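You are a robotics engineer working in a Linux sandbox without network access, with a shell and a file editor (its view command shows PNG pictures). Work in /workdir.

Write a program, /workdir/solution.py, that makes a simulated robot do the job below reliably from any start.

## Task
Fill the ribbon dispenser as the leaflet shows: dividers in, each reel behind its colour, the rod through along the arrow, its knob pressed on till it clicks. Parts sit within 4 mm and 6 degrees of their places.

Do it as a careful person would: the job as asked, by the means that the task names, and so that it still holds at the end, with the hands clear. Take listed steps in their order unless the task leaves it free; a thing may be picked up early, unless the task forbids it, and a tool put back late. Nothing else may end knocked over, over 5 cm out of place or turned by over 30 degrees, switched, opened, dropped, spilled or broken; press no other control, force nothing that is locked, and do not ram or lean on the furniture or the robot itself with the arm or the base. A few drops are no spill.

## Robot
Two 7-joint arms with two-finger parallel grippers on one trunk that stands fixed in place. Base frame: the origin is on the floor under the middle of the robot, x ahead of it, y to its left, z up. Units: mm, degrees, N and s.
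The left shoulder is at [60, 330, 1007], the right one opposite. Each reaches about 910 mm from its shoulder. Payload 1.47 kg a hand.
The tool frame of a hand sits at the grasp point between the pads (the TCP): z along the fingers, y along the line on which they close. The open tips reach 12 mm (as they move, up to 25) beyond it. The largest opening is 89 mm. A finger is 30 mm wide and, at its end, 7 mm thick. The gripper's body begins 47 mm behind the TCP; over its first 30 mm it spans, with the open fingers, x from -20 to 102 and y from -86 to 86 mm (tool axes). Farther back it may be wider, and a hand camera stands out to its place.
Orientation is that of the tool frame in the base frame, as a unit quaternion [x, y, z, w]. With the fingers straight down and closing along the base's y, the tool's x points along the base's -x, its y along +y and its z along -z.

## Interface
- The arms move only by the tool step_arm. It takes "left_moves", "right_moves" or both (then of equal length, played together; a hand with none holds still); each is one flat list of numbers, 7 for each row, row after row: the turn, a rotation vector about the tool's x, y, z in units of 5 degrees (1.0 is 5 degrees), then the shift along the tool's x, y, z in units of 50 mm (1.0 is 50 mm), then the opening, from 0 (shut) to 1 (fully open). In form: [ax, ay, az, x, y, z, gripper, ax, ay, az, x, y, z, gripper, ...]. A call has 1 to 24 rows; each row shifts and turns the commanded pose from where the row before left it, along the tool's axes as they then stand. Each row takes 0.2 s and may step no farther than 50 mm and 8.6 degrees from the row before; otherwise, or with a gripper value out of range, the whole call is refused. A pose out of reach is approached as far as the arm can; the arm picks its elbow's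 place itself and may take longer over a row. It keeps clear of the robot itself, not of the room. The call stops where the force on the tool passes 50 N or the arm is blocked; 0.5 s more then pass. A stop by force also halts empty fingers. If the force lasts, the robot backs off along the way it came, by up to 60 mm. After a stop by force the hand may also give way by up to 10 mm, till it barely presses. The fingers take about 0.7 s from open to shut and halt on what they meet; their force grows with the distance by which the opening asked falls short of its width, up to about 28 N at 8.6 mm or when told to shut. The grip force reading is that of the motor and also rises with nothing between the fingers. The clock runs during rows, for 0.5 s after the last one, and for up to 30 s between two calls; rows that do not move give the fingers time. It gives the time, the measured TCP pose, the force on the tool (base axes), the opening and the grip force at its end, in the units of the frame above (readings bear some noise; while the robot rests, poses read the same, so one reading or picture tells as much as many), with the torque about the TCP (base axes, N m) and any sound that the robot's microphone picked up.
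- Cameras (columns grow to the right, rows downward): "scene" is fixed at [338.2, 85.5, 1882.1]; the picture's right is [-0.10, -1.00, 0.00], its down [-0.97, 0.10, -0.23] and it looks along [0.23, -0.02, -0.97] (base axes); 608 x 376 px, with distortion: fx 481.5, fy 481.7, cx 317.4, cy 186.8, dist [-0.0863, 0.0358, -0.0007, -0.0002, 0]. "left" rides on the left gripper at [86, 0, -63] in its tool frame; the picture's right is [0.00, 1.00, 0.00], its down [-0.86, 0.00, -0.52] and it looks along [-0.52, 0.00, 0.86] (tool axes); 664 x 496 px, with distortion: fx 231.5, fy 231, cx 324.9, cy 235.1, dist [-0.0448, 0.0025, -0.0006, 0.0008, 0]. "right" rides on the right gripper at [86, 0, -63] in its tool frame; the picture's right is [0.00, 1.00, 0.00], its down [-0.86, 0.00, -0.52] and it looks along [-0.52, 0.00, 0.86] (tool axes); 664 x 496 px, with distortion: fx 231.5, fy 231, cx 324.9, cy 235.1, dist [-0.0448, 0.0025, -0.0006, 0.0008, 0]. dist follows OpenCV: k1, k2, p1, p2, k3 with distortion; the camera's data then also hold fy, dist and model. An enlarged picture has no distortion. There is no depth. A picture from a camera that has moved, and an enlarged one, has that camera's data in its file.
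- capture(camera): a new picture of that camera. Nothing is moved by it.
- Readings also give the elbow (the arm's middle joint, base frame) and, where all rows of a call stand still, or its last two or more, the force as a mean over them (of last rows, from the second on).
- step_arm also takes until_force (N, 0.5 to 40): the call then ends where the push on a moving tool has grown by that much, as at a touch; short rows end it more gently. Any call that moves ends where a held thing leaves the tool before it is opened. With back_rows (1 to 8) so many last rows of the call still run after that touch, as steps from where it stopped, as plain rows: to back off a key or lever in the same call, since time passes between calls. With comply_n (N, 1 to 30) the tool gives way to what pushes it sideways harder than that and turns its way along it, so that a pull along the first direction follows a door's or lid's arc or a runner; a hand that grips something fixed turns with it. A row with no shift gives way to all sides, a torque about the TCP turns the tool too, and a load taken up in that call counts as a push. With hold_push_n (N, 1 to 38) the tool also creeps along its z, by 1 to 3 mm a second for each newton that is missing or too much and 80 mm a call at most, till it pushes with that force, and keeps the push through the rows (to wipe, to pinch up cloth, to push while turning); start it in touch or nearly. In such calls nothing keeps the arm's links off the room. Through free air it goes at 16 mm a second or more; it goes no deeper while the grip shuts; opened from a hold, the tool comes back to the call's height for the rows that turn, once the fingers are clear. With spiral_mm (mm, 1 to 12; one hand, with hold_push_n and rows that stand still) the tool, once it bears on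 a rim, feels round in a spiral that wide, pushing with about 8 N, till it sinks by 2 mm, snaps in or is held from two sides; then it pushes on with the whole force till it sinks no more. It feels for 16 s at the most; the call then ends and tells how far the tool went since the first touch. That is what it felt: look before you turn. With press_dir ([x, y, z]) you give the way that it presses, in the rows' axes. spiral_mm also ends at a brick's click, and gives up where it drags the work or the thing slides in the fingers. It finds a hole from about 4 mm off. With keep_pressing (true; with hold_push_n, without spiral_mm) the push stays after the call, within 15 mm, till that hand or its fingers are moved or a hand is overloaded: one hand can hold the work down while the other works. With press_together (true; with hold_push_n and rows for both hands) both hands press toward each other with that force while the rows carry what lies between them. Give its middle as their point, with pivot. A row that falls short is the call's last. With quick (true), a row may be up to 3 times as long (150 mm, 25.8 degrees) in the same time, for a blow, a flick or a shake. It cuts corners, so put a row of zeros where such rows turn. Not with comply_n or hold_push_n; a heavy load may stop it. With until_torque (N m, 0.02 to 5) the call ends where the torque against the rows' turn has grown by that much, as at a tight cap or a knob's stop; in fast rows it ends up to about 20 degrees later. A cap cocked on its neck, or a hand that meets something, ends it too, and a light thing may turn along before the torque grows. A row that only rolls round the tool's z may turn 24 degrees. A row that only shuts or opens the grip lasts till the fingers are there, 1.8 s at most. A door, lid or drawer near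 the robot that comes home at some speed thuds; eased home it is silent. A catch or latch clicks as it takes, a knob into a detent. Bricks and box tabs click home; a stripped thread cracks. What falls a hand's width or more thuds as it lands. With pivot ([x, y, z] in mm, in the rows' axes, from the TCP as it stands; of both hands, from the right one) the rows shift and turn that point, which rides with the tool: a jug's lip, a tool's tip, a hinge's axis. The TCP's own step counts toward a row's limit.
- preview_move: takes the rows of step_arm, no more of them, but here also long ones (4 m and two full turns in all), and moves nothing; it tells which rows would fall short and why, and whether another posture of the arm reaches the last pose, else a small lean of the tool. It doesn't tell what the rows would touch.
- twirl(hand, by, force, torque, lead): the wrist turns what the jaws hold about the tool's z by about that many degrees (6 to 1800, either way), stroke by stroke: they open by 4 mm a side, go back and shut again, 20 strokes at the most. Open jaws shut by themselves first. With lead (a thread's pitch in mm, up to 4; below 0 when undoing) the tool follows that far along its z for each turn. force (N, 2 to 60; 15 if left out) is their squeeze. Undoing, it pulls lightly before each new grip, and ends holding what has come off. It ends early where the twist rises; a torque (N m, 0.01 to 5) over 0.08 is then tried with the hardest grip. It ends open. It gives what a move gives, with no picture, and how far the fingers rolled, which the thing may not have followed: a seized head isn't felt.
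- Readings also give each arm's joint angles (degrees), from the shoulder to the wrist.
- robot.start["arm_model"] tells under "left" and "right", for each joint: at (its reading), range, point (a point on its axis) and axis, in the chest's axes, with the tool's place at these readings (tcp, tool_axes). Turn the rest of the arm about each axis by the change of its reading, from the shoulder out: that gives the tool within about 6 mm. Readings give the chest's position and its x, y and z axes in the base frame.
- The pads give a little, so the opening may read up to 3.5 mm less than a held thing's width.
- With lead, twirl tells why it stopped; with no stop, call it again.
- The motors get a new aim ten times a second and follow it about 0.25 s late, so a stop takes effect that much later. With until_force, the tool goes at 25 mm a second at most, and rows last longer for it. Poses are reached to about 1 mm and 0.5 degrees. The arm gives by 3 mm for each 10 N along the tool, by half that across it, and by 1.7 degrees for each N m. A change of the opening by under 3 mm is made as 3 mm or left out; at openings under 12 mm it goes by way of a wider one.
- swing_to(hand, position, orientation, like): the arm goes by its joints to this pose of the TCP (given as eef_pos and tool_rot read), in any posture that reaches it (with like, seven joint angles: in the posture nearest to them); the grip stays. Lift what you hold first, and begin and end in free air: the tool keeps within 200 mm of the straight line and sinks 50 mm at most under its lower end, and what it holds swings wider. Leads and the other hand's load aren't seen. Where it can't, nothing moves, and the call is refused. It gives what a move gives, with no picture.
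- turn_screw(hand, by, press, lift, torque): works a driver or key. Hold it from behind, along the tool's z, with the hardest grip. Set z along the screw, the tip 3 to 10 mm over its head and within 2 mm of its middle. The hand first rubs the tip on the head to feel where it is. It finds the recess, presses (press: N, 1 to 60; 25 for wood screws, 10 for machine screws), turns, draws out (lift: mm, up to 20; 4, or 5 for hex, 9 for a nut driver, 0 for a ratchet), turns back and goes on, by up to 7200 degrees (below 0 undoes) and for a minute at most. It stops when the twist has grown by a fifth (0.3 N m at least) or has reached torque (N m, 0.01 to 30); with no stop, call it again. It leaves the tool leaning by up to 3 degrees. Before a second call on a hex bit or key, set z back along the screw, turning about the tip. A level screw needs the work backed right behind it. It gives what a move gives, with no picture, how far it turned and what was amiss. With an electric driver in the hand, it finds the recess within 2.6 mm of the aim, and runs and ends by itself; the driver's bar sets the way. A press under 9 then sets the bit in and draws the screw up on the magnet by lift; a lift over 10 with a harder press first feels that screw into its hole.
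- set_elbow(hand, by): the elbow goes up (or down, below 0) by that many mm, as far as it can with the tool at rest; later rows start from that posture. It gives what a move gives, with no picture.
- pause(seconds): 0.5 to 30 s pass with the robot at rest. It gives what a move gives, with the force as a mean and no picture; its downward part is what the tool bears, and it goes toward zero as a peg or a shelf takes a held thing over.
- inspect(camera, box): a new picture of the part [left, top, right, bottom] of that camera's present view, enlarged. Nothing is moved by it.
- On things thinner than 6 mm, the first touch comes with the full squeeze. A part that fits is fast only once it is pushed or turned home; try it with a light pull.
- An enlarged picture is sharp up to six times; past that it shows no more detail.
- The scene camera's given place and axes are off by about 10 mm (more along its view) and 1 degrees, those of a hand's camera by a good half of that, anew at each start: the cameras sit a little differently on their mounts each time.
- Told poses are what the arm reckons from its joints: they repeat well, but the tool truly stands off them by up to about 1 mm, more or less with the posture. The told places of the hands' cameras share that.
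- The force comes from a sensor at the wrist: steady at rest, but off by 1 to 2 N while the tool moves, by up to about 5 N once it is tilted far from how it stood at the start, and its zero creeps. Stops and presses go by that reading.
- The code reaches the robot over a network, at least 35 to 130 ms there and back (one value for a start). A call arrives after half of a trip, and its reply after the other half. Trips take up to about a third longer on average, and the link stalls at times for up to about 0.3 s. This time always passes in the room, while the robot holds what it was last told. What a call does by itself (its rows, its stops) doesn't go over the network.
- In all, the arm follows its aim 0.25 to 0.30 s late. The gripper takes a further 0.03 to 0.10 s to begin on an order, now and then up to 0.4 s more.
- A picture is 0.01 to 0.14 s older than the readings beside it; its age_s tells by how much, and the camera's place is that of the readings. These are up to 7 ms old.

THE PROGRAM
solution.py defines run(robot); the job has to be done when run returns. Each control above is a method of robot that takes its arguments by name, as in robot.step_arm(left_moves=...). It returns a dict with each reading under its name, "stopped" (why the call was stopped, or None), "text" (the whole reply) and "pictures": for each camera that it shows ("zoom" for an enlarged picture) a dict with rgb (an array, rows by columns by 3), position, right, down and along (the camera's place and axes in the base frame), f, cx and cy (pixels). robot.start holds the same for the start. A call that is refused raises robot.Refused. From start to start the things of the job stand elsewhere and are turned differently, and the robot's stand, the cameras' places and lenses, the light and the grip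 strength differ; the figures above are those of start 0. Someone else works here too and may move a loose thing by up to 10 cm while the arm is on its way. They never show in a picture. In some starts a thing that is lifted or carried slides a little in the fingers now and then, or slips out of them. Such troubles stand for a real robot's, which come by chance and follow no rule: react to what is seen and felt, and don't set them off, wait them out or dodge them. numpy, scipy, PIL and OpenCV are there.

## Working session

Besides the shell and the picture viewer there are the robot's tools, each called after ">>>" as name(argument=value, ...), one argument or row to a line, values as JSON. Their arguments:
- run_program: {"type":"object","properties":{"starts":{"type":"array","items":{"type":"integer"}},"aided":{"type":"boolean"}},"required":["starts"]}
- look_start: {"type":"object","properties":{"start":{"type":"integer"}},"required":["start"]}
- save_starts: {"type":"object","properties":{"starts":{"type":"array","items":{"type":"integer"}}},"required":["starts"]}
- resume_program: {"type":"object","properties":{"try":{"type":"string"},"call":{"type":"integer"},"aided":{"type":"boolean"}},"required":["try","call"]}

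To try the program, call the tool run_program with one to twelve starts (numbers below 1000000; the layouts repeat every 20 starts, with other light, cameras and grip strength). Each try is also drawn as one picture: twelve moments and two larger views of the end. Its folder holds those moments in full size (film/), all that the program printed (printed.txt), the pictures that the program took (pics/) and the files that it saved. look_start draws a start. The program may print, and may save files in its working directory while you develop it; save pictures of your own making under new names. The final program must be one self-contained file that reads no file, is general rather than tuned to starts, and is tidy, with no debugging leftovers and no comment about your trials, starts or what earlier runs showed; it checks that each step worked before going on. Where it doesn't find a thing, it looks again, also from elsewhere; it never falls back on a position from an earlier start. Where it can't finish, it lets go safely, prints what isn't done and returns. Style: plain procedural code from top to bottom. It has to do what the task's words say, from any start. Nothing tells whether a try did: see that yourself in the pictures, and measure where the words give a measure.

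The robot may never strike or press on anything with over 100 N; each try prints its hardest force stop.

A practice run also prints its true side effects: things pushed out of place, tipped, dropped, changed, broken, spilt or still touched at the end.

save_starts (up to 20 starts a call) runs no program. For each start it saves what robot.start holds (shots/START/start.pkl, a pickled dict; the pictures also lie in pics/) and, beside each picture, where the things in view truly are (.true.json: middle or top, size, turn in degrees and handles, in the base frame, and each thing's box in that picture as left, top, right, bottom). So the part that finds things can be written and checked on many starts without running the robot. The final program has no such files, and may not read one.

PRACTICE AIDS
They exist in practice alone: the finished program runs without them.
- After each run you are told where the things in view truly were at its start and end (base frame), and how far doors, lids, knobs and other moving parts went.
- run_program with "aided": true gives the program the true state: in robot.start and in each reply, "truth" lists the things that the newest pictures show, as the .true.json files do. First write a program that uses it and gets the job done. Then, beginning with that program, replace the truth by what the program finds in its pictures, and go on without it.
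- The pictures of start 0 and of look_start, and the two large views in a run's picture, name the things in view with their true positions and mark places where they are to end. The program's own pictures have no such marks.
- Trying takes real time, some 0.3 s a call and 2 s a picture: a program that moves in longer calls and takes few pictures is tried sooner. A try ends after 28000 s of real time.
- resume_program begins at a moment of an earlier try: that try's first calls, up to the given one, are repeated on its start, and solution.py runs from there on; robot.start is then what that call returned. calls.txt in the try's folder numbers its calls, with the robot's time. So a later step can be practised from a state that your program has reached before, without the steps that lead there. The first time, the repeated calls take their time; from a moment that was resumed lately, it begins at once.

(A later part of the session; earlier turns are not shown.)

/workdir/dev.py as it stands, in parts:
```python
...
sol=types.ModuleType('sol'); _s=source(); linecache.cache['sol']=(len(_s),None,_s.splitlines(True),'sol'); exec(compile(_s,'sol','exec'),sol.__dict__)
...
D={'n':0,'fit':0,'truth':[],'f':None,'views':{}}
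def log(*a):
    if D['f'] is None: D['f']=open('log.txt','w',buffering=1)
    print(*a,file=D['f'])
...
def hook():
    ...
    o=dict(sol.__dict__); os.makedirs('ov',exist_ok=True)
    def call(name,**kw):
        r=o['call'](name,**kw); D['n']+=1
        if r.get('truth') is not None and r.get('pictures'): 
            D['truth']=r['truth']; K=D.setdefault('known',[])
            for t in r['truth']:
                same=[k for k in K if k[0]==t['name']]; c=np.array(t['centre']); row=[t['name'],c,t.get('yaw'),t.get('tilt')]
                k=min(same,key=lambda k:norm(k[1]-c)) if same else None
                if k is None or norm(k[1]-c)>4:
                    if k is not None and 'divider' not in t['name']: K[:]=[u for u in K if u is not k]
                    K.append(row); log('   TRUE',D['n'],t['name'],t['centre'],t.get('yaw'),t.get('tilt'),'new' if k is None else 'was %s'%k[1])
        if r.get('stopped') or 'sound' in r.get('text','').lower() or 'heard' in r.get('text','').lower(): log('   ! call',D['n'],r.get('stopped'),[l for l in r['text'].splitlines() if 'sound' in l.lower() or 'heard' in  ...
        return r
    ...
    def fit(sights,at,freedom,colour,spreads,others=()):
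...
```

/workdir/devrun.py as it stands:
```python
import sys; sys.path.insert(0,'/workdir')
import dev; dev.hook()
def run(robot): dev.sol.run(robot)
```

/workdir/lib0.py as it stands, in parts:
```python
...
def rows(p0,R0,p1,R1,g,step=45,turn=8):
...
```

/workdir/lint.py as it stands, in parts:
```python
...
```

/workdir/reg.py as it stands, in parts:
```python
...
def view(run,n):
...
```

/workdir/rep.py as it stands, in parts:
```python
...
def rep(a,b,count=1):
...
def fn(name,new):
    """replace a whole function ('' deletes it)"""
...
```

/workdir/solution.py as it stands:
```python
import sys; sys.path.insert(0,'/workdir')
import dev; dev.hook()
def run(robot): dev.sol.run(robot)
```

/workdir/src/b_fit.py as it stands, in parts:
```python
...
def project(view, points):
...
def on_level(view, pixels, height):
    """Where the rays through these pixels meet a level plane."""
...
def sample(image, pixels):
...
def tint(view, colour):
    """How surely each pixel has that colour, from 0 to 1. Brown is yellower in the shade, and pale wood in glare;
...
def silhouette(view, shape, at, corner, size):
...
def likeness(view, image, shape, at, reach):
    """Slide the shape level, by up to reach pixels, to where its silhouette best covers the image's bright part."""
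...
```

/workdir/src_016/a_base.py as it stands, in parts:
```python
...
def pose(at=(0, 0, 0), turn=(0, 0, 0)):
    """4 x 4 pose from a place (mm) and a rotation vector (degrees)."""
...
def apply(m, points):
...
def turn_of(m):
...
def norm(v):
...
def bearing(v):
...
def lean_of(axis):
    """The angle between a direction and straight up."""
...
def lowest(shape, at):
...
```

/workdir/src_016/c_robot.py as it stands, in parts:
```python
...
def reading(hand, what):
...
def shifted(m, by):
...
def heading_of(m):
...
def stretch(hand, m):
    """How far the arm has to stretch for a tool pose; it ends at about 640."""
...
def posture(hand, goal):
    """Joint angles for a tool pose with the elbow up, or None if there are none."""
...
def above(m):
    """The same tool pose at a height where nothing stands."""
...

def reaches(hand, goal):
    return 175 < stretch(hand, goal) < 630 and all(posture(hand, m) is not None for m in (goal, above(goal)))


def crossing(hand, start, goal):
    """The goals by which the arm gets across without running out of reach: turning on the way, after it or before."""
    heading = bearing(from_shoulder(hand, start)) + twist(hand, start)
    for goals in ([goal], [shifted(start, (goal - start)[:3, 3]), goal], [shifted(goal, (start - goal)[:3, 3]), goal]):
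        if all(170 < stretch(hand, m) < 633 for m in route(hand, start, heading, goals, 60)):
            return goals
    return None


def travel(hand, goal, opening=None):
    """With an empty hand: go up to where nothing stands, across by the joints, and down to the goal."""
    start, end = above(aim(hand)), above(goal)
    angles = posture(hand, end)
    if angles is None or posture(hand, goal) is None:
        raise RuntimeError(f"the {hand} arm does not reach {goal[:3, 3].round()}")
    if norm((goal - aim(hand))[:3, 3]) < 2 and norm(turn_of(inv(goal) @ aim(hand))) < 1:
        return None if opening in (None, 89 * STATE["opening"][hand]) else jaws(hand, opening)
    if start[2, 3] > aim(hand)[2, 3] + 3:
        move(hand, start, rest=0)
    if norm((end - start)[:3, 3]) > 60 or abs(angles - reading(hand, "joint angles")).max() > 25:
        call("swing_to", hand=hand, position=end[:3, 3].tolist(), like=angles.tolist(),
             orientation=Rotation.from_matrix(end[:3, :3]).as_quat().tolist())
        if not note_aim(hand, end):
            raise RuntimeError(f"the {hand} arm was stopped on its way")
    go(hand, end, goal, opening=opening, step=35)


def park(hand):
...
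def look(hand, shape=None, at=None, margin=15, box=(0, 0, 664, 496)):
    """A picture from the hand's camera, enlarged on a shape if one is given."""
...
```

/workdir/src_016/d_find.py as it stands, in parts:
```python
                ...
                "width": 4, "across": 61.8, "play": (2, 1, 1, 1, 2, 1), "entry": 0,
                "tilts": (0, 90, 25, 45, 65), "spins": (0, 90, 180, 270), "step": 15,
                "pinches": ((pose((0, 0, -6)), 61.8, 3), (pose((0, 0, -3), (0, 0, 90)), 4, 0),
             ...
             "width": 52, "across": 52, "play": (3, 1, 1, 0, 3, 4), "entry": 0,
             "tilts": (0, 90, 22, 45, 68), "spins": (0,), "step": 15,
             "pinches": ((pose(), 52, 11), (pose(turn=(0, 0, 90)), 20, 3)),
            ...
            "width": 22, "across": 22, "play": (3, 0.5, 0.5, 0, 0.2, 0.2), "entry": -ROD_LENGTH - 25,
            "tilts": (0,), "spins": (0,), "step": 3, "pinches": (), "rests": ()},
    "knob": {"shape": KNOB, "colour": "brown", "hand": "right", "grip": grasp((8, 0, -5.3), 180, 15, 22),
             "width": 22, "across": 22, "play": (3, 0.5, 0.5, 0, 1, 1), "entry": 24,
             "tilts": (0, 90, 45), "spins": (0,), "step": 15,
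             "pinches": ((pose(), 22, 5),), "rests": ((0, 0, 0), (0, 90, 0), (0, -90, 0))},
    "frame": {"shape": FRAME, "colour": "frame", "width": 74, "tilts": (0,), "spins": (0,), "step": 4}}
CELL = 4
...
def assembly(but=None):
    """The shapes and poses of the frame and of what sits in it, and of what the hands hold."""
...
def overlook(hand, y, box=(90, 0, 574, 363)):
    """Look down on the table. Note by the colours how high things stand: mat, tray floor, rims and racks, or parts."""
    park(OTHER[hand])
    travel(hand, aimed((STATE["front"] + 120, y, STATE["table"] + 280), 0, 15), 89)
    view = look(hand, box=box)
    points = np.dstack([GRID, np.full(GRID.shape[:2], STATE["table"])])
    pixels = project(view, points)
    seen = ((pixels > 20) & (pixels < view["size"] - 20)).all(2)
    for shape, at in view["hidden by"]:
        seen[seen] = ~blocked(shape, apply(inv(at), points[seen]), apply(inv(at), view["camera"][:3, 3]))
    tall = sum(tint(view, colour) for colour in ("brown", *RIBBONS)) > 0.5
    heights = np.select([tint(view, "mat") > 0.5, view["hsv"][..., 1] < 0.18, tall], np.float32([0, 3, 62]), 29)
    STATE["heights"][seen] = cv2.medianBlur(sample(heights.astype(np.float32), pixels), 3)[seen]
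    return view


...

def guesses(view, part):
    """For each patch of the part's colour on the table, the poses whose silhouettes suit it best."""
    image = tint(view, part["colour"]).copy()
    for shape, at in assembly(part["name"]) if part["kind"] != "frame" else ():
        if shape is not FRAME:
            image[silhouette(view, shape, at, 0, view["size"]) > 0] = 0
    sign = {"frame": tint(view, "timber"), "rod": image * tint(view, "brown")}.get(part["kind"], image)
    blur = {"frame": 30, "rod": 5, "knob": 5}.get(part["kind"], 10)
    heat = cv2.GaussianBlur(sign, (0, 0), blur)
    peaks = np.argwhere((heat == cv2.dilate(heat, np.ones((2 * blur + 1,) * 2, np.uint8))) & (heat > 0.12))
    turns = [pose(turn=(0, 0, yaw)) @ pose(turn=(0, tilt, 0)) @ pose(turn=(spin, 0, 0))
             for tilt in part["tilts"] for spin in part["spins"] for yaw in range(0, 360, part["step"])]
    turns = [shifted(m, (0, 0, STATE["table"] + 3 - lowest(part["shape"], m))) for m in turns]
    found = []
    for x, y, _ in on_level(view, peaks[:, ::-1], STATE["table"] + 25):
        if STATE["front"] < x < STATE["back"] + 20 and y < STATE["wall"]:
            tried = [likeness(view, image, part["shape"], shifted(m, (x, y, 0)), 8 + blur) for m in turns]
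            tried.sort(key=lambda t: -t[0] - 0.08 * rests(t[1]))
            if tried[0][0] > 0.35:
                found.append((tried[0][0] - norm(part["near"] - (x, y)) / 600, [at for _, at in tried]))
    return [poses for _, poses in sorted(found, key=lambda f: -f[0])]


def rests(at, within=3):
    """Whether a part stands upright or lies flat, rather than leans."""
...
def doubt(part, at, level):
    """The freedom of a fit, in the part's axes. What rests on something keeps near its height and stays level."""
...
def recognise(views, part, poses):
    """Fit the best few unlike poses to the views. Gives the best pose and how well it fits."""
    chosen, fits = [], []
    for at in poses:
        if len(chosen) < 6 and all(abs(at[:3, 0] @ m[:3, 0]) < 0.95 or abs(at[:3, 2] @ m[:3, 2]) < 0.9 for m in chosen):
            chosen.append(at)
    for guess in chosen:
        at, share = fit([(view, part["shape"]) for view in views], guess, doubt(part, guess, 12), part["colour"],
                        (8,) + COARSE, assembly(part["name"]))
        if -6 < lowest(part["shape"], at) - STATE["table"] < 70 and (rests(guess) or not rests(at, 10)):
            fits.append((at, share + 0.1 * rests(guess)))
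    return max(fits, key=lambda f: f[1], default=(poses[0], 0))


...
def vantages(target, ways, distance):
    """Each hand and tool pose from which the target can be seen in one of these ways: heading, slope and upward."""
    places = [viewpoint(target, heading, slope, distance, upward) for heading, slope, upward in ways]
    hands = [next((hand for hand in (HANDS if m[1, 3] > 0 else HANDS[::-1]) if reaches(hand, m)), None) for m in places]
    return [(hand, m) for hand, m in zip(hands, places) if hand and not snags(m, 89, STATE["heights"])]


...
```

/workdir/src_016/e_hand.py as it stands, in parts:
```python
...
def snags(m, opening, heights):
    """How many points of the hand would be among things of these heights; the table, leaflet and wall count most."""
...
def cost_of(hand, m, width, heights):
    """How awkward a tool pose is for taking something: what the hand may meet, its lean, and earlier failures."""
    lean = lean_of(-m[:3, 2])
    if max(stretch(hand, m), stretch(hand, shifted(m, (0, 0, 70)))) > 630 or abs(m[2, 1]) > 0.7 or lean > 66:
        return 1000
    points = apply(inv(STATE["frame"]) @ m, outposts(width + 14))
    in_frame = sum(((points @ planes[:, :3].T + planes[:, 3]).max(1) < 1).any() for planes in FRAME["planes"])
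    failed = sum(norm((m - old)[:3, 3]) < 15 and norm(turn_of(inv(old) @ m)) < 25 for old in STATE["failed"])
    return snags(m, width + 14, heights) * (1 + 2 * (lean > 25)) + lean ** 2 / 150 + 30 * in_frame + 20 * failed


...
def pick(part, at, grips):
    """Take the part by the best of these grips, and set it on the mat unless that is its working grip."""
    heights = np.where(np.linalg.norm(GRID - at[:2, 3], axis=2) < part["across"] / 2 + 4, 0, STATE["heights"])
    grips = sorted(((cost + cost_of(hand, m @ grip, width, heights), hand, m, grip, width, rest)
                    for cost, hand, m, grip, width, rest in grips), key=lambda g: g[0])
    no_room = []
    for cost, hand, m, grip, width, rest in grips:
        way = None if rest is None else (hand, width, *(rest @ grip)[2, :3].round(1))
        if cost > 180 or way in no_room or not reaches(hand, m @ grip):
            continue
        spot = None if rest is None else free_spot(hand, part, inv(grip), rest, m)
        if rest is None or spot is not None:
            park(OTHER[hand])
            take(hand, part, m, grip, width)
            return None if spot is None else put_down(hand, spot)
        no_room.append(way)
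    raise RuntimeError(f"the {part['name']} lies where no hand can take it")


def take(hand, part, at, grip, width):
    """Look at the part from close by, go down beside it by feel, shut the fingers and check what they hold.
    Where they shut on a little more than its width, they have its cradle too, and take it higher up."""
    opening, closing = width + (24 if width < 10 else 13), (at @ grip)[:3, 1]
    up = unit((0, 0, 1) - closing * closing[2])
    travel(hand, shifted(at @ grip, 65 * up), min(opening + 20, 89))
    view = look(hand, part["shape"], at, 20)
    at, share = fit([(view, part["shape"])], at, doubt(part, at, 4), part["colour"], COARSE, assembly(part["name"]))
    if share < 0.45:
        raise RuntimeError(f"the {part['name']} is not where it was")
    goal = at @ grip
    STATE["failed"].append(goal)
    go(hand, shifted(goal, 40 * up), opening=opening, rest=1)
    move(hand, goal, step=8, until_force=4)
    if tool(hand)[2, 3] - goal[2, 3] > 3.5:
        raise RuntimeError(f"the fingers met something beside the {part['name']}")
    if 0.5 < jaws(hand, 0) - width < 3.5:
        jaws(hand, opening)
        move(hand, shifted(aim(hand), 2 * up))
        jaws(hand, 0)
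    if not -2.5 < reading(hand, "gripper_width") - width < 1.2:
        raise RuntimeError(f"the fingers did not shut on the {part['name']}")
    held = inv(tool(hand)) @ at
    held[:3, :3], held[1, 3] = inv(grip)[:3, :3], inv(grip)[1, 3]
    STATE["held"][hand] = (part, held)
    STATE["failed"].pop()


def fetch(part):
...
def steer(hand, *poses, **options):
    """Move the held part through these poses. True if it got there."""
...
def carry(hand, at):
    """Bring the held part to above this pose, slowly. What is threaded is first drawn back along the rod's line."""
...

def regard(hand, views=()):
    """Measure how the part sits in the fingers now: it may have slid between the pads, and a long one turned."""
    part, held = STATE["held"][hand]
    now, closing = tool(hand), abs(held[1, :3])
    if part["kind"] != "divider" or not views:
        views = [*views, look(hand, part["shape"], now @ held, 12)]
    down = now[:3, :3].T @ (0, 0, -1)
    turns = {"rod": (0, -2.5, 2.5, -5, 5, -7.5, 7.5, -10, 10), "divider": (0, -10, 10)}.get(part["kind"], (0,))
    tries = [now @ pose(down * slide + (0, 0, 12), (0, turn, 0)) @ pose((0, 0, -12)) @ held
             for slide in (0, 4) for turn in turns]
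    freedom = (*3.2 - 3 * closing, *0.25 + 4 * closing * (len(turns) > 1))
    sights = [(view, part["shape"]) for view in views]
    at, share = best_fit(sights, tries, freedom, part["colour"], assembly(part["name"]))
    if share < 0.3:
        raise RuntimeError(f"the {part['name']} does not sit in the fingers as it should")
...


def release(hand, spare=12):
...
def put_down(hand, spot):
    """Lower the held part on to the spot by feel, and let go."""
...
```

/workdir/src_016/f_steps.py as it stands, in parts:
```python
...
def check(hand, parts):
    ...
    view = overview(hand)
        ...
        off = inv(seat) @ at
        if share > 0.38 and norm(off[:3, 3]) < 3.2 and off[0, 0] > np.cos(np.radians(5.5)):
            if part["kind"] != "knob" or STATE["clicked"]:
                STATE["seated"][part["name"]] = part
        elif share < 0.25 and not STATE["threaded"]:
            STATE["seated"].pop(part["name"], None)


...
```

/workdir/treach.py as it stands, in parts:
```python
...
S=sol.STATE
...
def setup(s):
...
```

```bash
cd /workdir; python - <<'E'
from rep import *
rep('if share > 0.38 and norm(off','if share > 0.42 and norm(off')
rep('elif share < 0.25 and not','elif share < 0.32 and not')
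fn('guesses','''def guesses(view, part):
    """For each patch of the part's colour on the table, the poses whose silhouettes suit it best.
    The rod is looked for by its brown head."""
    image = tint(view, part["colour"]).copy()
    for shape, at in assembly(part["name"]) if part["kind"] != "frame" else ():
        if shape is not FRAME:
            image[silhouette(view, shape, at, 0, view["size"]) > 0] = 0
    sign = {"frame": tint(view, "timber"), "rod": image * tint(view, "brown")}.get(part["kind"], image)
    blur, reach, least = part["patch"]
    heat = cv2.GaussianBlur(sign, (0, 0), blur)
    peaks = np.argwhere((heat == cv2.dilate(heat, np.ones((2 * blur + 1,) * 2, np.uint8))) & (heat > least))
    turns = [pose(turn=(0, 0, yaw)) @ pose(turn=(0, tilt, 0)) @ pose(turn=(spin, 0, 0))
             for tilt in part["tilts"] for spin in part["spins"] for yaw in range(0, 360, part["step"])]
    turns = [shifted(m, (0, 0, STATE["table"] + 3 - lowest(part["shape"], m))) for m in turns]
    found = []
    for x, y, _ in on_level(view, peaks[:, ::-1], STATE["table"] + 25):
        if STATE["front"] < x < STATE["back"] + 20 and y < STATE["wall"]:
            tried = [likeness(view, image, part["shape"], shifted(m, (x, y, 0)), reach) for m in turns]
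            tried.sort(key=lambda t: -t[0] - 0.08 * rests(t[1]))
            if tried[0][0] > 0.35:
                poses = [at for score, at in tried if score > 0.6 * tried[0][0]]
                found.append((tried[0][0] - norm(part["near"] - (x, y)) / 600, poses))
    return [poses for _, poses in sorted(found, key=lambda f: -f[0])]
''')
rep('''"spins": (0, 90, 180, 270), "step": 15,''','''"spins": (0, 90, 180, 270), "step": 15, "patch": (10, 18, 0.12),''')
rep('''"tilts": (0, 90, 22, 45, 68), "spins": (0,), "step": 15,''','''"tilts": (0, 90, 22, 45, 68), "spins": (0,), "step": 15, "patch": (10, 18, 0.12),''')
rep('''"step": 3, "pinches"''','''"step": 3, "patch": (5, 10, 0.6), "pinches"''')
rep('''"tilts": (0, 90, 45), "spins": (0,), "step": 15,''','''"tilts": (0, 90, 45), "spins": (0,), "step": 15, "patch": (5, 13, 0.5),''')
rep('''"spins": (0,), "step": 4}}''','''"spins": (0,), "step": 4,
              "patch": (30, 90, 0.12)}}''')
E
time python t24.py rod,frame,knob
```

```text
158 bad 23 time 0.9816455696202532
015_start0 84 frame [(19, 0), (253, 60)] 1.1
015_start4 45 frame [(16, 0), (422, 72), (198, 12)] 1.1
015_start7 55 frame [(16, 1), (419, 31)] 1.2
015_start7 403 rod [(74, 26)] 0.4
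015_start7 425 rod [(74, 26)] 0.4
015_start7 447 rod [(74, 26)] 0.4
015_start7 469 rod [(74, 26)] 0.4
015_start7 491 rod [(74, 26)] 0.4
015_start7 513 rod [(74, 26)] 0.4
015_start7 535 rod [(75, 26)] 0.4
015_start7 557 rod [(74, 26)] 0.4
015_start8 50 frame [(306, 78), (8, 2), (424, 10)] 1.0
016_start16 81 frame [(24, 2), (414, 50)] 1.2
016_start17 49 frame [(20, 2), (371, 14)] 1.0
016_start17 644 rod [(235, 180)] 0.3
016_start17 670 frame [(125, 89), (441, 67), (444, 71), (273, 77)] 1.5
016_start17 721 frame [(428, 9)] 1.4
016_start17 769 frame [(424, 9)] 1.0
016_start17 822 frame [(422, 9), (704, 1)] 1.4
016_start17 875 frame [(426, 9)] 1.4
016_start17 923 frame [(425, 9)] 1.4
016_start17 971 frame [(425, 9)] 1.4
016_start7 81 frame [(21, 1), (265, 57)] 1.1
real	1m22.834s
user	2m35.366s
sys	0m0.735s
```

```bash
cd /workdir; cat t21.py | head -30; grep -n -B3 -A3 'refus' runs/016_start9/calls.txt | head -20; sed -n '48,58p' runs/016_start9/calls.txt | cut -c1-200;  grep -E '^ c5[0-9] ' runs/016_start9/log.txt | cut -c1-200
```

```text
# offline: which grip is chosen for parts lying about
from treach import *
import time,sys
def scene(s):
    T=setup(s); rod=T['ribbon rod']['centre']; reels=[t['centre'] for n,t in T.items() if 'satin' in n]
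    ry=max(r[1] for r in reels) if reels else rod[1]-520
    a,b=rod[1]-145,ry+55
    X,Y=GRID[...,0],GRID[...,1]
    S.update(front=rod[0]-154,back=rod[0]+200,wall=rod[1]+360)
    mat=(X>rod[0]-140)&(X<rod[0]+200)&(Y<rod[1]+360)&(Y>b-260)&~((X>rod[0]-80)&(X<rod[0]+160)&((Y>a)&(Y<a+290)|(Y<b)))
    S['heights']=np.where(mat,0,3.)
    S['frame']=pose((rod[0],(a+b)/2,776),(0,0,-90)); F=S['workplace']=S['frame']=sol.workplace(pose(rod))
    S['heights'][sol.footprint(0)]=29; S['heights'][~mat&(cv2.dilate(np.uint8(mat),np.ones((5,5),np.uint8))>0)&(Y>a-10)]=29
    return rod,F
got=[]
sol.park=lambda h:0; sol.take=lambda h,p,m,g,w:got.append((h,m,g,w)); sol.put_down=lambda h,sp:got.append(sp)
def chain(k,at):
    out=[]
    for i in range(4):
        got.clear()
        try: sol.pick(k,at,sol.working_grips(k,at)+sol.passing_grips(k,at))
        except RuntimeError: return out+['NONE']
        h,m,g,w=got[0]; s='%s%d/%d'%(h[0],w,lean_of(-(m@g)[:3,2]))
        if len(got)==1: return out+['ok']
        at=got[1]; out.append(s+'>%d'%lean_of(-(at@g)[:3,2])+'UFS'[int(np.argmax(abs(at[2,[2,0,1]])))])
    return out+['LOOP']
if __name__=='__main__':
  for s in (5,7,14,16,4):
    rod,F=scene(s); t=time.time(); print('layout',s)
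    for kind in('divider','reel','knob'):
48 61.0 s step_arm
49 61.0 s inspect
50 61.8 s inspect
51 64.3 s step_arm
52 64.4 s inspect
53 67.2 s swing_to
54 68.5 s step_arm
55 69.6 s swing_to
56 71.0 s step_arm
57 72.4 s swing_to
58 73.8 s step_arm
 c51 find r: [ 389.  -243.1  930.3] h-0 err [ 0.   -0.03  0.3 ] [ 0.01 -0.06 -0.11] w 88.4 F [0.1, -0.2, 0.0] j [ 32 -35 -16 158 -20  44  32] 
 c54 travel r: [ 430.4 -530.9 1000. ] h0 err [0.4 0.1 0. ] [-0.12 -0.1   0.1 ] w 88.4 F [0.1, -0.1, 0.0] j [-30 -17  -1 131   6  57 -34] 
 c56 travel l: [429.9 389.4 999.8] h-0 err [-0.1  0.4 -0.2] [ 0.01  0.13 -0.11] w 88.8 F [0.0, -0.2, 0.2] j [-10 -27   0 140   2  58 -11] 
 c58 travel l: [ 408.5  229.9 1019.9] h-0 err [-0.5 -0.1 -0.1] [ 0.13  0.05 -0.1 ] w 88.8 F [0.2, -0.4, -0.1] j [ 17 -34   1 143  -5  57  20] 
```

```bash
cd /workdir; cat treach.py | head -24; cat > t27.py <<'E'
from treach import *
setup(9); S.update(front=289,back=672,wall=536,heights=np.zeros(GRID.shape[:2]))
S['frame']=pose((494.4,-148.4,776.4),(0,0,104))@ABOUT
heading = bearing(S["frame"][:3, 1])
ways = ((heading, 45, 15), (heading + 180, -46, 33), (heading + 180, -36, 30), (heading, 35, 15))
for h,m in sol.vantages(apply(S["frame"], (0, -37, -20)), ways, 230): print(h,m[:3,3],heading_of(m),lean_of(-m[:3,2]),sol.stretch(h,m),sol.posture(h,sol.above(m)))
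print(S['robot'].start['arm_model']['right']['range'])
E
python t27.py
```

```text
import dev,json,glob,pickle,types
from dev import *
S=sol.STATE
def things(s):
    T={}
    for f in glob.glob('shots/%d/**/*.true.json'%s,recursive=True):
        d=json.load(open(f)); 
        for t in (d if isinstance(d,list) else d.get('things',d)): T[t['name']+('%d'%t['centre'][1] if 'divider' in t['name'] else '')]=t
    return T
def setup(s):
    st=pickle.load(open('shots/%d/start.pkl'%s,'rb')); sol.begin(types.SimpleNamespace(start=st,Refused=KeyError)); return things(s)
if __name__=='__main__':
  for s in range(20):
    T=setup(s)
    if 'ribbon rod' not in T: print(s,'no rod',list(T)); continue
    rod=T['ribbon rod']['centre']; reels=[t['centre'] for n,t in T.items() if 'satin' in n]
    ry=max(r[1] for r in reels) if reels else rod[1]-520
    mid=((rod[1]-140)+(ry+50))/2
    places=[pose((rod[0]+x,mid+y,776),(0,0,-90)) for x in(50,-55) for y in(0,-10,10)]; ends=[(KINDS[k],pose((x,0,50))) for k,x in(("divider",76),("reel",-95))]
    F=S['frame']=min(places,key=lambda at:max(605,*(stretch(k["hand"],at@e@k["grip"]) for k,e in ends))); P={}
    for h in HANDS: P['ov'+h[0]]=(h,viewpoint(F[:3,3],-90*SIDE[h],25,270,18))
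    for x in(-76,76):
        P['div%d'%x]=('left',F@pose((x,0,60))@KINDS['divider']['grip']); P['divlow%d'%x]=('left',F@pose((x,0,0))@KINDS['divider']['grip']); P['wit%d'%x]=('right',viewpoint(apply(F,(x,0,20)),90,50,230))
    for x in(-95,95):
left [ 299.33 -197.04  826.02] 14.0 59.99999999999999 507.0590855486114 [ 87.5   32.68  -2.52  96.56 -59.69  77.31 128.16]
right [ 377.12 -177.64  889.96] 194.0 13.000000000000137 247.75182828132992 [  26.52  -27.31    0.34  157.65   -4.5    37.06 -163.83]
right [ 416.7  -167.77  888.81] 194.0 6.00000000000033 314.5494843579978 [  24.88  -14.2     0.06  144.34   -1.62   43.98 -167.93]
left [ 323.68 -190.96  838.43] 14.0 50.0 496.65980459555834 [ 81.58  28.54  -2.19  98.7  -53.71  68.99 121.55]
[[-175.0, 175.0], [-116.0, 118.0], [-175.0, 175.0], [-3.0, 181.0], [-175.0, 175.0], [-95.0, 178.0], [-175.0, 175.0]]
```

```bash
cd /workdir; python - <<'E'
from rep import *
fn('reaches','''def reaches(hand, goal):
    """Whether the arm gets to this tool pose and to above it, with its wrist clear of the trunk."""
    x, y, _ = apply(goal, (0, 0, -247))
    if not 175 < stretch(hand, goal) < 630 or (x < 250 and SIDE[hand] * y < 150):
        return False
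    return all(posture(hand, m) is not None for m in (goal, above(goal)))


def failures(m):
    """How often something went wrong at about this tool pose."""
    return sum(norm((m - old)[:3, 3]) < 15 and norm(turn_of(inv(old) @ m)) < 25 for old in STATE["failed"])
''')
rep('''    if start[2, 3] > aim(hand)[2, 3] + 3:
''','''    STATE["failed"].append(goal)
    if start[2, 3] > aim(hand)[2, 3] + 3:
''')
rep('''    go(hand, end, goal, opening=opening, step=35)
''','''    go(hand, end, goal, opening=opening, step=35)
    STATE["failed"].pop()
''')
rep('''    failed = sum(norm((m - old)[:3, 3]) < 15 and norm(turn_of(inv(old) @ m)) < 25 for old in STATE["failed"])
    return snags(m, width + 14, heights) * (1 + 2 * (lean > 25)) + lean ** 2 / 150 + 30 * in_frame + 20 * failed
''','''    failed = failures(m) + failures(shifted(m, (0, 0, 65)))
    return snags(m, width + 14, heights) * (1 + 2 * (lean > 25)) + lean ** 2 / 150 + 30 * in_frame + 20 * failed
''')
rep('''if hand and not snags(m, 89, STATE["heights"])]''','''if hand and not snags(m, 89, STATE["heights"]) + failures(m)]''')
rep('''    tall = sum(tint(view, colour) for colour in ("brown", *RIBBONS)) > 0.5
    heights = np.select([tint(view, "mat") > 0.5, view["hsv"][..., 1] < 0.18, tall], np.float32([0, 3, 62]), 29)
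    STATE["heights"][seen] = cv2.medianBlur(sample(heights.astype(np.float32), pixels), 3)[seen]
''','''    tall = cv2.GaussianBlur(np.max([tint(view, colour) for colour in ("brown", *RIBBONS)], axis=0), (0, 0), 2)
    low = np.float32(np.select([tint(view, "mat") > 0.5, view["hsv"][..., 1] < 0.18], [0, 3], 29))
    STATE["heights"][seen] = np.where(sample(tall, pixels) > 0.3, 62, cv2.medianBlur(sample(low, pixels), 3))[seen]
''')
rep('''    for guess in chosen:
        at, share = fit([(view, part["shape"]) for view in views], guess, doubt(part, guess, 12), part["colour"],
                        (8,) + COARSE, assembly(part["name"]))
''','''    if part["kind"] == "frame":
        chosen = [chosen[0] @ pose((x, 0, 0)) for x in (0, -13, 13, -26, 26, -39, 39)] + chosen[1:3]
    for guess in chosen:
        at, share = fit([(view, part["shape"]) for view in views], guess, doubt(part, guess, 12), part["colour"],
                        (8,) + COARSE, assembly(part["name"]))
        pixels = project(views[0], apply(at, part["shape"]["edges"][:, :3]))
        share *= min(1, 0.3 + ((pixels > 0) & (pixels < views[0]["size"])).all(1).mean())
        if part["kind"] == "rod":
            head = silhouette(views[0], KNOB, at @ pose((-9, 0, 0)), 0, views[0]["size"]) > 0
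            share *= min(1, 1.4 * tint(views[0], "brown")[head].sum() / max(head.sum(), 1))
''')
rep('''            take(hand, part, m, grip, width)
            return None if spot is None else put_down(hand, spot)
''','''            take(hand, part, m, grip, width)
            lift(hand)
            return None if spot is None else put_down(hand, spot)
''')
rep('''def regard(hand''','''def lift(hand):
    """Lift what was just taken. The parts weigh little: if the hand bears more, it sets everything back."""
    part, held = STATE["held"][hand]
    taken, idle = aim(hand), reading(hand, "ft_force")[2]
    carry(hand, taken @ held)
    if idle - reading(hand, "ft_force")[2] > 1.5:
        steer(hand, taken @ held, step=8, until_force=5)
        release(hand)
        STATE["failed"].append(taken)
        raise RuntimeError(f"something heavy came up with the {part['name']}")


def regard(hand''')
E
python lint.py; python - <<'E'
import re,glob,numpy as np
out={}
for f in glob.glob('/workdir/runs/01[56]_*/log.txt'):
    L=open(f).read()
    for m in re.finditer(r'>> take \w+ ([a-z]+(?: reel)?).*\n(?:(?!>>).*\n)*? c\d+ take .* F \[.*?, .*?, (.*?)\].*\n(?:>> .*\n)* c\d+ carry .* F \[.*?, .*?, (.*?)\]',L):
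        out.setdefault(m.group(1).split()[-1],[]).append(float(m.group(2))-float(m.group(3)))
for k,a in out.items(): print(k,len(a),np.percentile(a,[0,5,50,95,100]).round(1),np.sort(a)[-4:].round(1))
E
```

```text
1398 lines
divider 74 [-0.3 -0.1  0.3  0.7  2.6] [0.7 0.8 0.9 2.6]
reel 60 [-0.5 -0.   0.2  2.5  2.7] [2.5 2.5 2.6 2.7]
knob 14 [-0.2 -0.2  0.6  3.4  3.8] [0.8 0.9 3.2 3.8]
rod 10 [0.1 0.1 0.4 2.3 2.5] [0.4 0.4 2.  2.5]
```

```bash
cd /workdir; python - <<'E'
import re,glob,numpy as np
for f in sorted(glob.glob('/workdir/runs/01[56]_*/log.txt')):
    L=open(f).read()
    for m in re.finditer(r'>> take \w+ ([a-z]+(?: reel)?).*\n(?:(?!>>).*\n)*? c\d+ take .* F \[.*?, .*?, (.*?)\].*\n(?:>> .*\n)* c\d+ carry .* F \[.*?, .*?, (.*?)\]',L):
        if float(m.group(2))-float(m.group(3))>1.5: print(f[14:-8],m.group(1),re.findall(r' (c\d+) (?:take|carry).* (h-?\d+) .*F \[.*?, .*?, (.*?)\]',m.group(0)))
E
```

```text
015_start0 purple reel [('c370', 'h90', '0.3'), ('c371', 'h90', '0.5'), ('c372', 'h90', '2.7'), ('c374', 'h90', '0.1')]
015_start2 purple reel [('c396', 'h90', '0.1'), ('c397', 'h90', '0.2'), ('c398', 'h90', '2.6'), ('c400', 'h90', '0.1')]
015_start4 knob [('c374', 'h-93', '0.2'), ('c375', 'h-93', '0.0'), ('c376', 'h-93', '3.6'), ('c378', 'h-94', '-0.2')]
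015_start7 orange reel [('c351', 'h91', '0.4'), ('c352', 'h91', '0.6'), ('c353', 'h91', '2.4'), ('c354', 'h90', '0.4')]
015_start8 divider [('c161', 'h-0', '0.2'), ('c162', 'h-0', '0.1'), ('c163', 'h-0', '2.6'), ('c164', 'h0', '0.0')]
015_start8 knob [('c397', 'h-91', '0.2'), ('c398', 'h-91', '0.2'), ('c399', 'h-91', '3.6'), ('c400', 'h-91', '0.4')]
016_start17 blue reel [('c322', 'h87', '1.2'), ('c323', 'h87', '1.4'), ('c324', 'h87', '4.0'), ('c326', 'h90', '1.3')]
016_start17 purple reel [('c420', 'h87', '1.3'), ('c421', 'h87', '1.4'), ('c422', 'h87', '3.7'), ('c424', 'h90', '1.2')]
016_start17 rod [('c512', 'h-90', '0.0'), ('c513', 'h-90', '-0.1'), ('c514', 'h-90', '-0.1'), ('c516', 'h90', '-2.1')]
016_start6 rod [('c452', 'h-90', '-0.2'), ('c453', 'h-90', '-0.1'), ('c454', 'h-90', '-0.1'), ('c456', 'h90', '-2.6')]
```

```bash
cd /workdir; python - <<'E'
from rep import *
rep('''            lift(hand)
''','')
rep('''    STATE["held"][hand] = (part, held)
    STATE["failed"].pop()
''','''    STATE["held"][hand] = (part, held)
    STATE["failed"].pop()
    lift(hand, idle)
''')
rep('''    view = look(hand, part["shape"], at, 20)
    at, share = fit([(view, part["shape"])], at, doubt(part, at, 4)''','''    view, idle = look(hand, part["shape"], at, 20), reading(hand, "ft_force")[2]
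    at, share = fit([(view, part["shape"])], at, doubt(part, at, 4)''')
rep('def lift(hand):','def lift(hand, idle):')
rep('''    part, held = STATE["held"][hand]
    taken, idle = aim(hand), reading(hand, "ft_force")[2]
''','''    (part, held), taken = STATE["held"][hand], aim(hand)
''')
E
python lint.py; python - <<'E'
import re,glob,numpy as np
for f in sorted(glob.glob('/workdir/runs/0*_*/log.txt')):
    L=open(f).read()
    for m in re.finditer(r'! call (\d+) stopped in row (\d+).*held thing left.*\n(.*)',L):
        pre=L[:m.start()]
        print(f[14:-8],'call',m.group(1),'row',m.group(2),'lifts',len(re.findall(r'>> take|>> move_frame',pre)),re.findall(r'>> (take.*|move_frame)',pre)[-1:],re.sub(r'\s+',' ',m.group(3))[:60])
E
```

```text
1397 lines
013_start10 call 86 row 6 lifts 2 ['take left divider 1']  c86 carry l: [567.1 285.6 854.1] h-1 err [ 29.55 330.67 -0.
013_start10 call 229 row 6 lifts 7 ['take left divider 5']  c229 carry l: [571.7 429. 854.2] h-0 err [ 34.44 322.34 0.1
013_start2 call 62 row 6 lifts 1 ['move_frame']  c62 move_frame l: [545. 25.6 786.7] h-5 err [ 0.29 -0.4 0.3
014_start10 call 218 row 6 lifts 6 ['take left divider 5']  c218 carry l: [574.3 233. 853.8] h-1 err [ 37.62 124.48 -0.
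015_start14 call 122 row 7 lifts 3 ['take left divider 2']  c122 carry l: [581.3 -9.7 853.2] h-0 err [-0.67 0.03 -0.17]
015_start5 call 78 row 6 lifts 2 ['move_frame']  c78 move_frame r: [ 494. -115.1 787.1] h7 err [ 0.42 -1.1 0
015_start8 call 84 row 6 lifts 2 ['take left divider 1']  c84 carry l: [675.3 171.7 852.9] h-0 err [142.28 312.66 0.4
016_start6 call 98 row 7 lifts 2 ['take left divider 1']  c98 carry l: [628.9 259.5 853.2] h0 err [ 40.99 359.12 0.01
```

```bash
cd /workdir; python - <<'E'
s=open('dev.py').read()
s=s.replace("""    def call(name,**kw):
        r=o['call'](name,**kw); D['n']+=1
""","""    import json,random
    INJ=json.load(open('/workdir/inject.json')) if os.path.exists('/workdir/inject.json') else {}
    def inject(kw):
        st=[f.f_code.co_name for f,_ in __import__('traceback').walk_stack(None)]
        hand=next(k[:-6] for k in kw if k.endswith('_moves'))
        if 'carry' not in st or hand not in sol.STATE['held'] or 'let_go' in st: return False
        if 'rng' not in D: D['rng']=random.Random(str(sol.STATE['robot'].start['right_eef_pos'])+str(INJ.get('seed'))); D['drops']={}
        kind=sol.STATE['held'][hand][0]['kind']; rows=np.reshape(kw[hand+'_moves'],(-1,7)); R=D['rng']
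        if D['drops'].get(kind,0)>=INJ.get('max',1) or R.random()>INJ.get(kind,0)*(INJ.get('lift',1) if 'lift' in st else INJ.get('carry',1)): return False
        k=min(len(rows)-1 if 'lift' in st else R.randint(2,len(rows)),18); D['drops'][kind]=D['drops'].get(kind,0)+1
        w=min((reading(hand,'gripper_width')+R.uniform(9,14))/89,1)
        kw[hand+'_moves']=rows[:k].ravel().tolist()+[0,0,0,0,0,0,w]*3+[0]*21; log('INJECT',kind,'lift' if 'lift' in st else 'carry',D['n']+1); print('(injected drop: %s)'%kind); return True
    def call(name,**kw):
        hit=name=='step_arm' and INJ and inject(kw)
        r=o['call'](name,**kw); D['n']+=1
        if hit: r['stopped']='injected'
""")
s=s.replace("if D['f'] is None: D['f']=open('log.txt','w',buffering=1)","if D['f'] is None: D['f']=open('log.txt','w',buffering=1); print(os.getcwd(),file=D['f'])")
open('dev.py','w').write(s)
E
cat > final.sh <<'E'
#!/bin/bash
cd /workdir; cat src/*.py > solution.py; python -c "import solution" && wc -l solution.py
E
cat > devmode.sh <<'E'
#!/bin/bash
cd /workdir; cp devrun.py solution.py
E
chmod +x final.sh devmode.sh; python t21.py 2>&1 | tail -22 | cut -c1-220; ./devmode.sh
```

```text
  knob r22/0>0F,r22/30>60U,ok | r22/30>59U,ok
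  11s
layout 7
  divider l46/0>0F,l61/30>59U,ok | l61/0>0F,l61/30>59U,ok | l46/0>0F,l61/30>59U,ok | l61/30>59U,ok | l4/30>59U,ok | l4/30>59U,ok | l4/29>60S,l4/30>59U,ok | l4/29>60S,l4/30>59U,ok | l61/5>29U,ok | ok | l61/0>30F,l61/30>59
  reel r52/0>0F,r52/30>59U,ok | r52/30>59U,ok | r52/0>29U,ok | ok | r52/0>30F,r52/30>59U,ok | r52/14>44U,ok
  knob r22/0>0F,r22/30>59U,ok | r22/30>59U,ok
  11s
layout 14
  divider l46/0>0F,l61/30>59U,ok | l61/30>59U,ok | l46/0>0F,l61/59>30U,ok | l61/30>59U,ok | l4/30>59U,ok | l4/30>59U,ok | l4/29>60S,l4/30>60U,ok | l4/29>60S,l4/30>60U,ok | ok | ok | l61/0>30F,l61/30>59U,ok | l61/14>44U,o
  reel r52/0>0F,r52/30>59U,ok | r52/30>59U,ok | r52/0>29U,ok | ok | r52/0>30F,r52/30>59U,ok | r52/14>44U,ok
  knob r22/0>0F,r22/59>30U,ok | l22/59>30U,ok
  11s
layout 16
  divider l46/14>15F,l61/30>59U,ok | l61/0>0F,l61/30>59U,ok | l46/14>14F,l61/30>59U,ok | l61/30>59U,ok | l4/30>59U,ok | l4/30>59U,ok | l4/29>60S,l4/30>59U,ok | l4/29>60S,l4/30>59U,ok | l61/5>29U,ok | ok | l61/0>30F,l61/3
  reel r52/0>0F,r52/30>59U,ok | r52/30>59U,ok | r52/0>29U,ok | ok | r52/0>30F,r52/30>59U,ok | r52/14>44U,ok
  knob r22/0>0F,r22/30>59U,ok | l22/30>60U,ok
  10s
layout 4
  divider l46/0>0F,l61/30>59U,ok | l61/30>59U,ok | l46/0>0F,l61/30>59U,ok | l61/30>59U,ok | l4/30>59U,ok | l4/44>45U,ok | l4/29>60S,l4/30>59U,ok | l61/29>60F,l61/30>59U,ok | ok | ok | l61/0>30F,l61/30>60U,ok | l61/14>44U
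  reel r52/0>0F,r52/30>59U,ok | r52/30>59U,ok | r52/0>29U,ok | ok | r52/0>30F,r52/30>60U,ok | r52/14>44U,ok
  knob r22/0>0F,r22/30>59U,ok | l22/30>59U,ok
  10s
```

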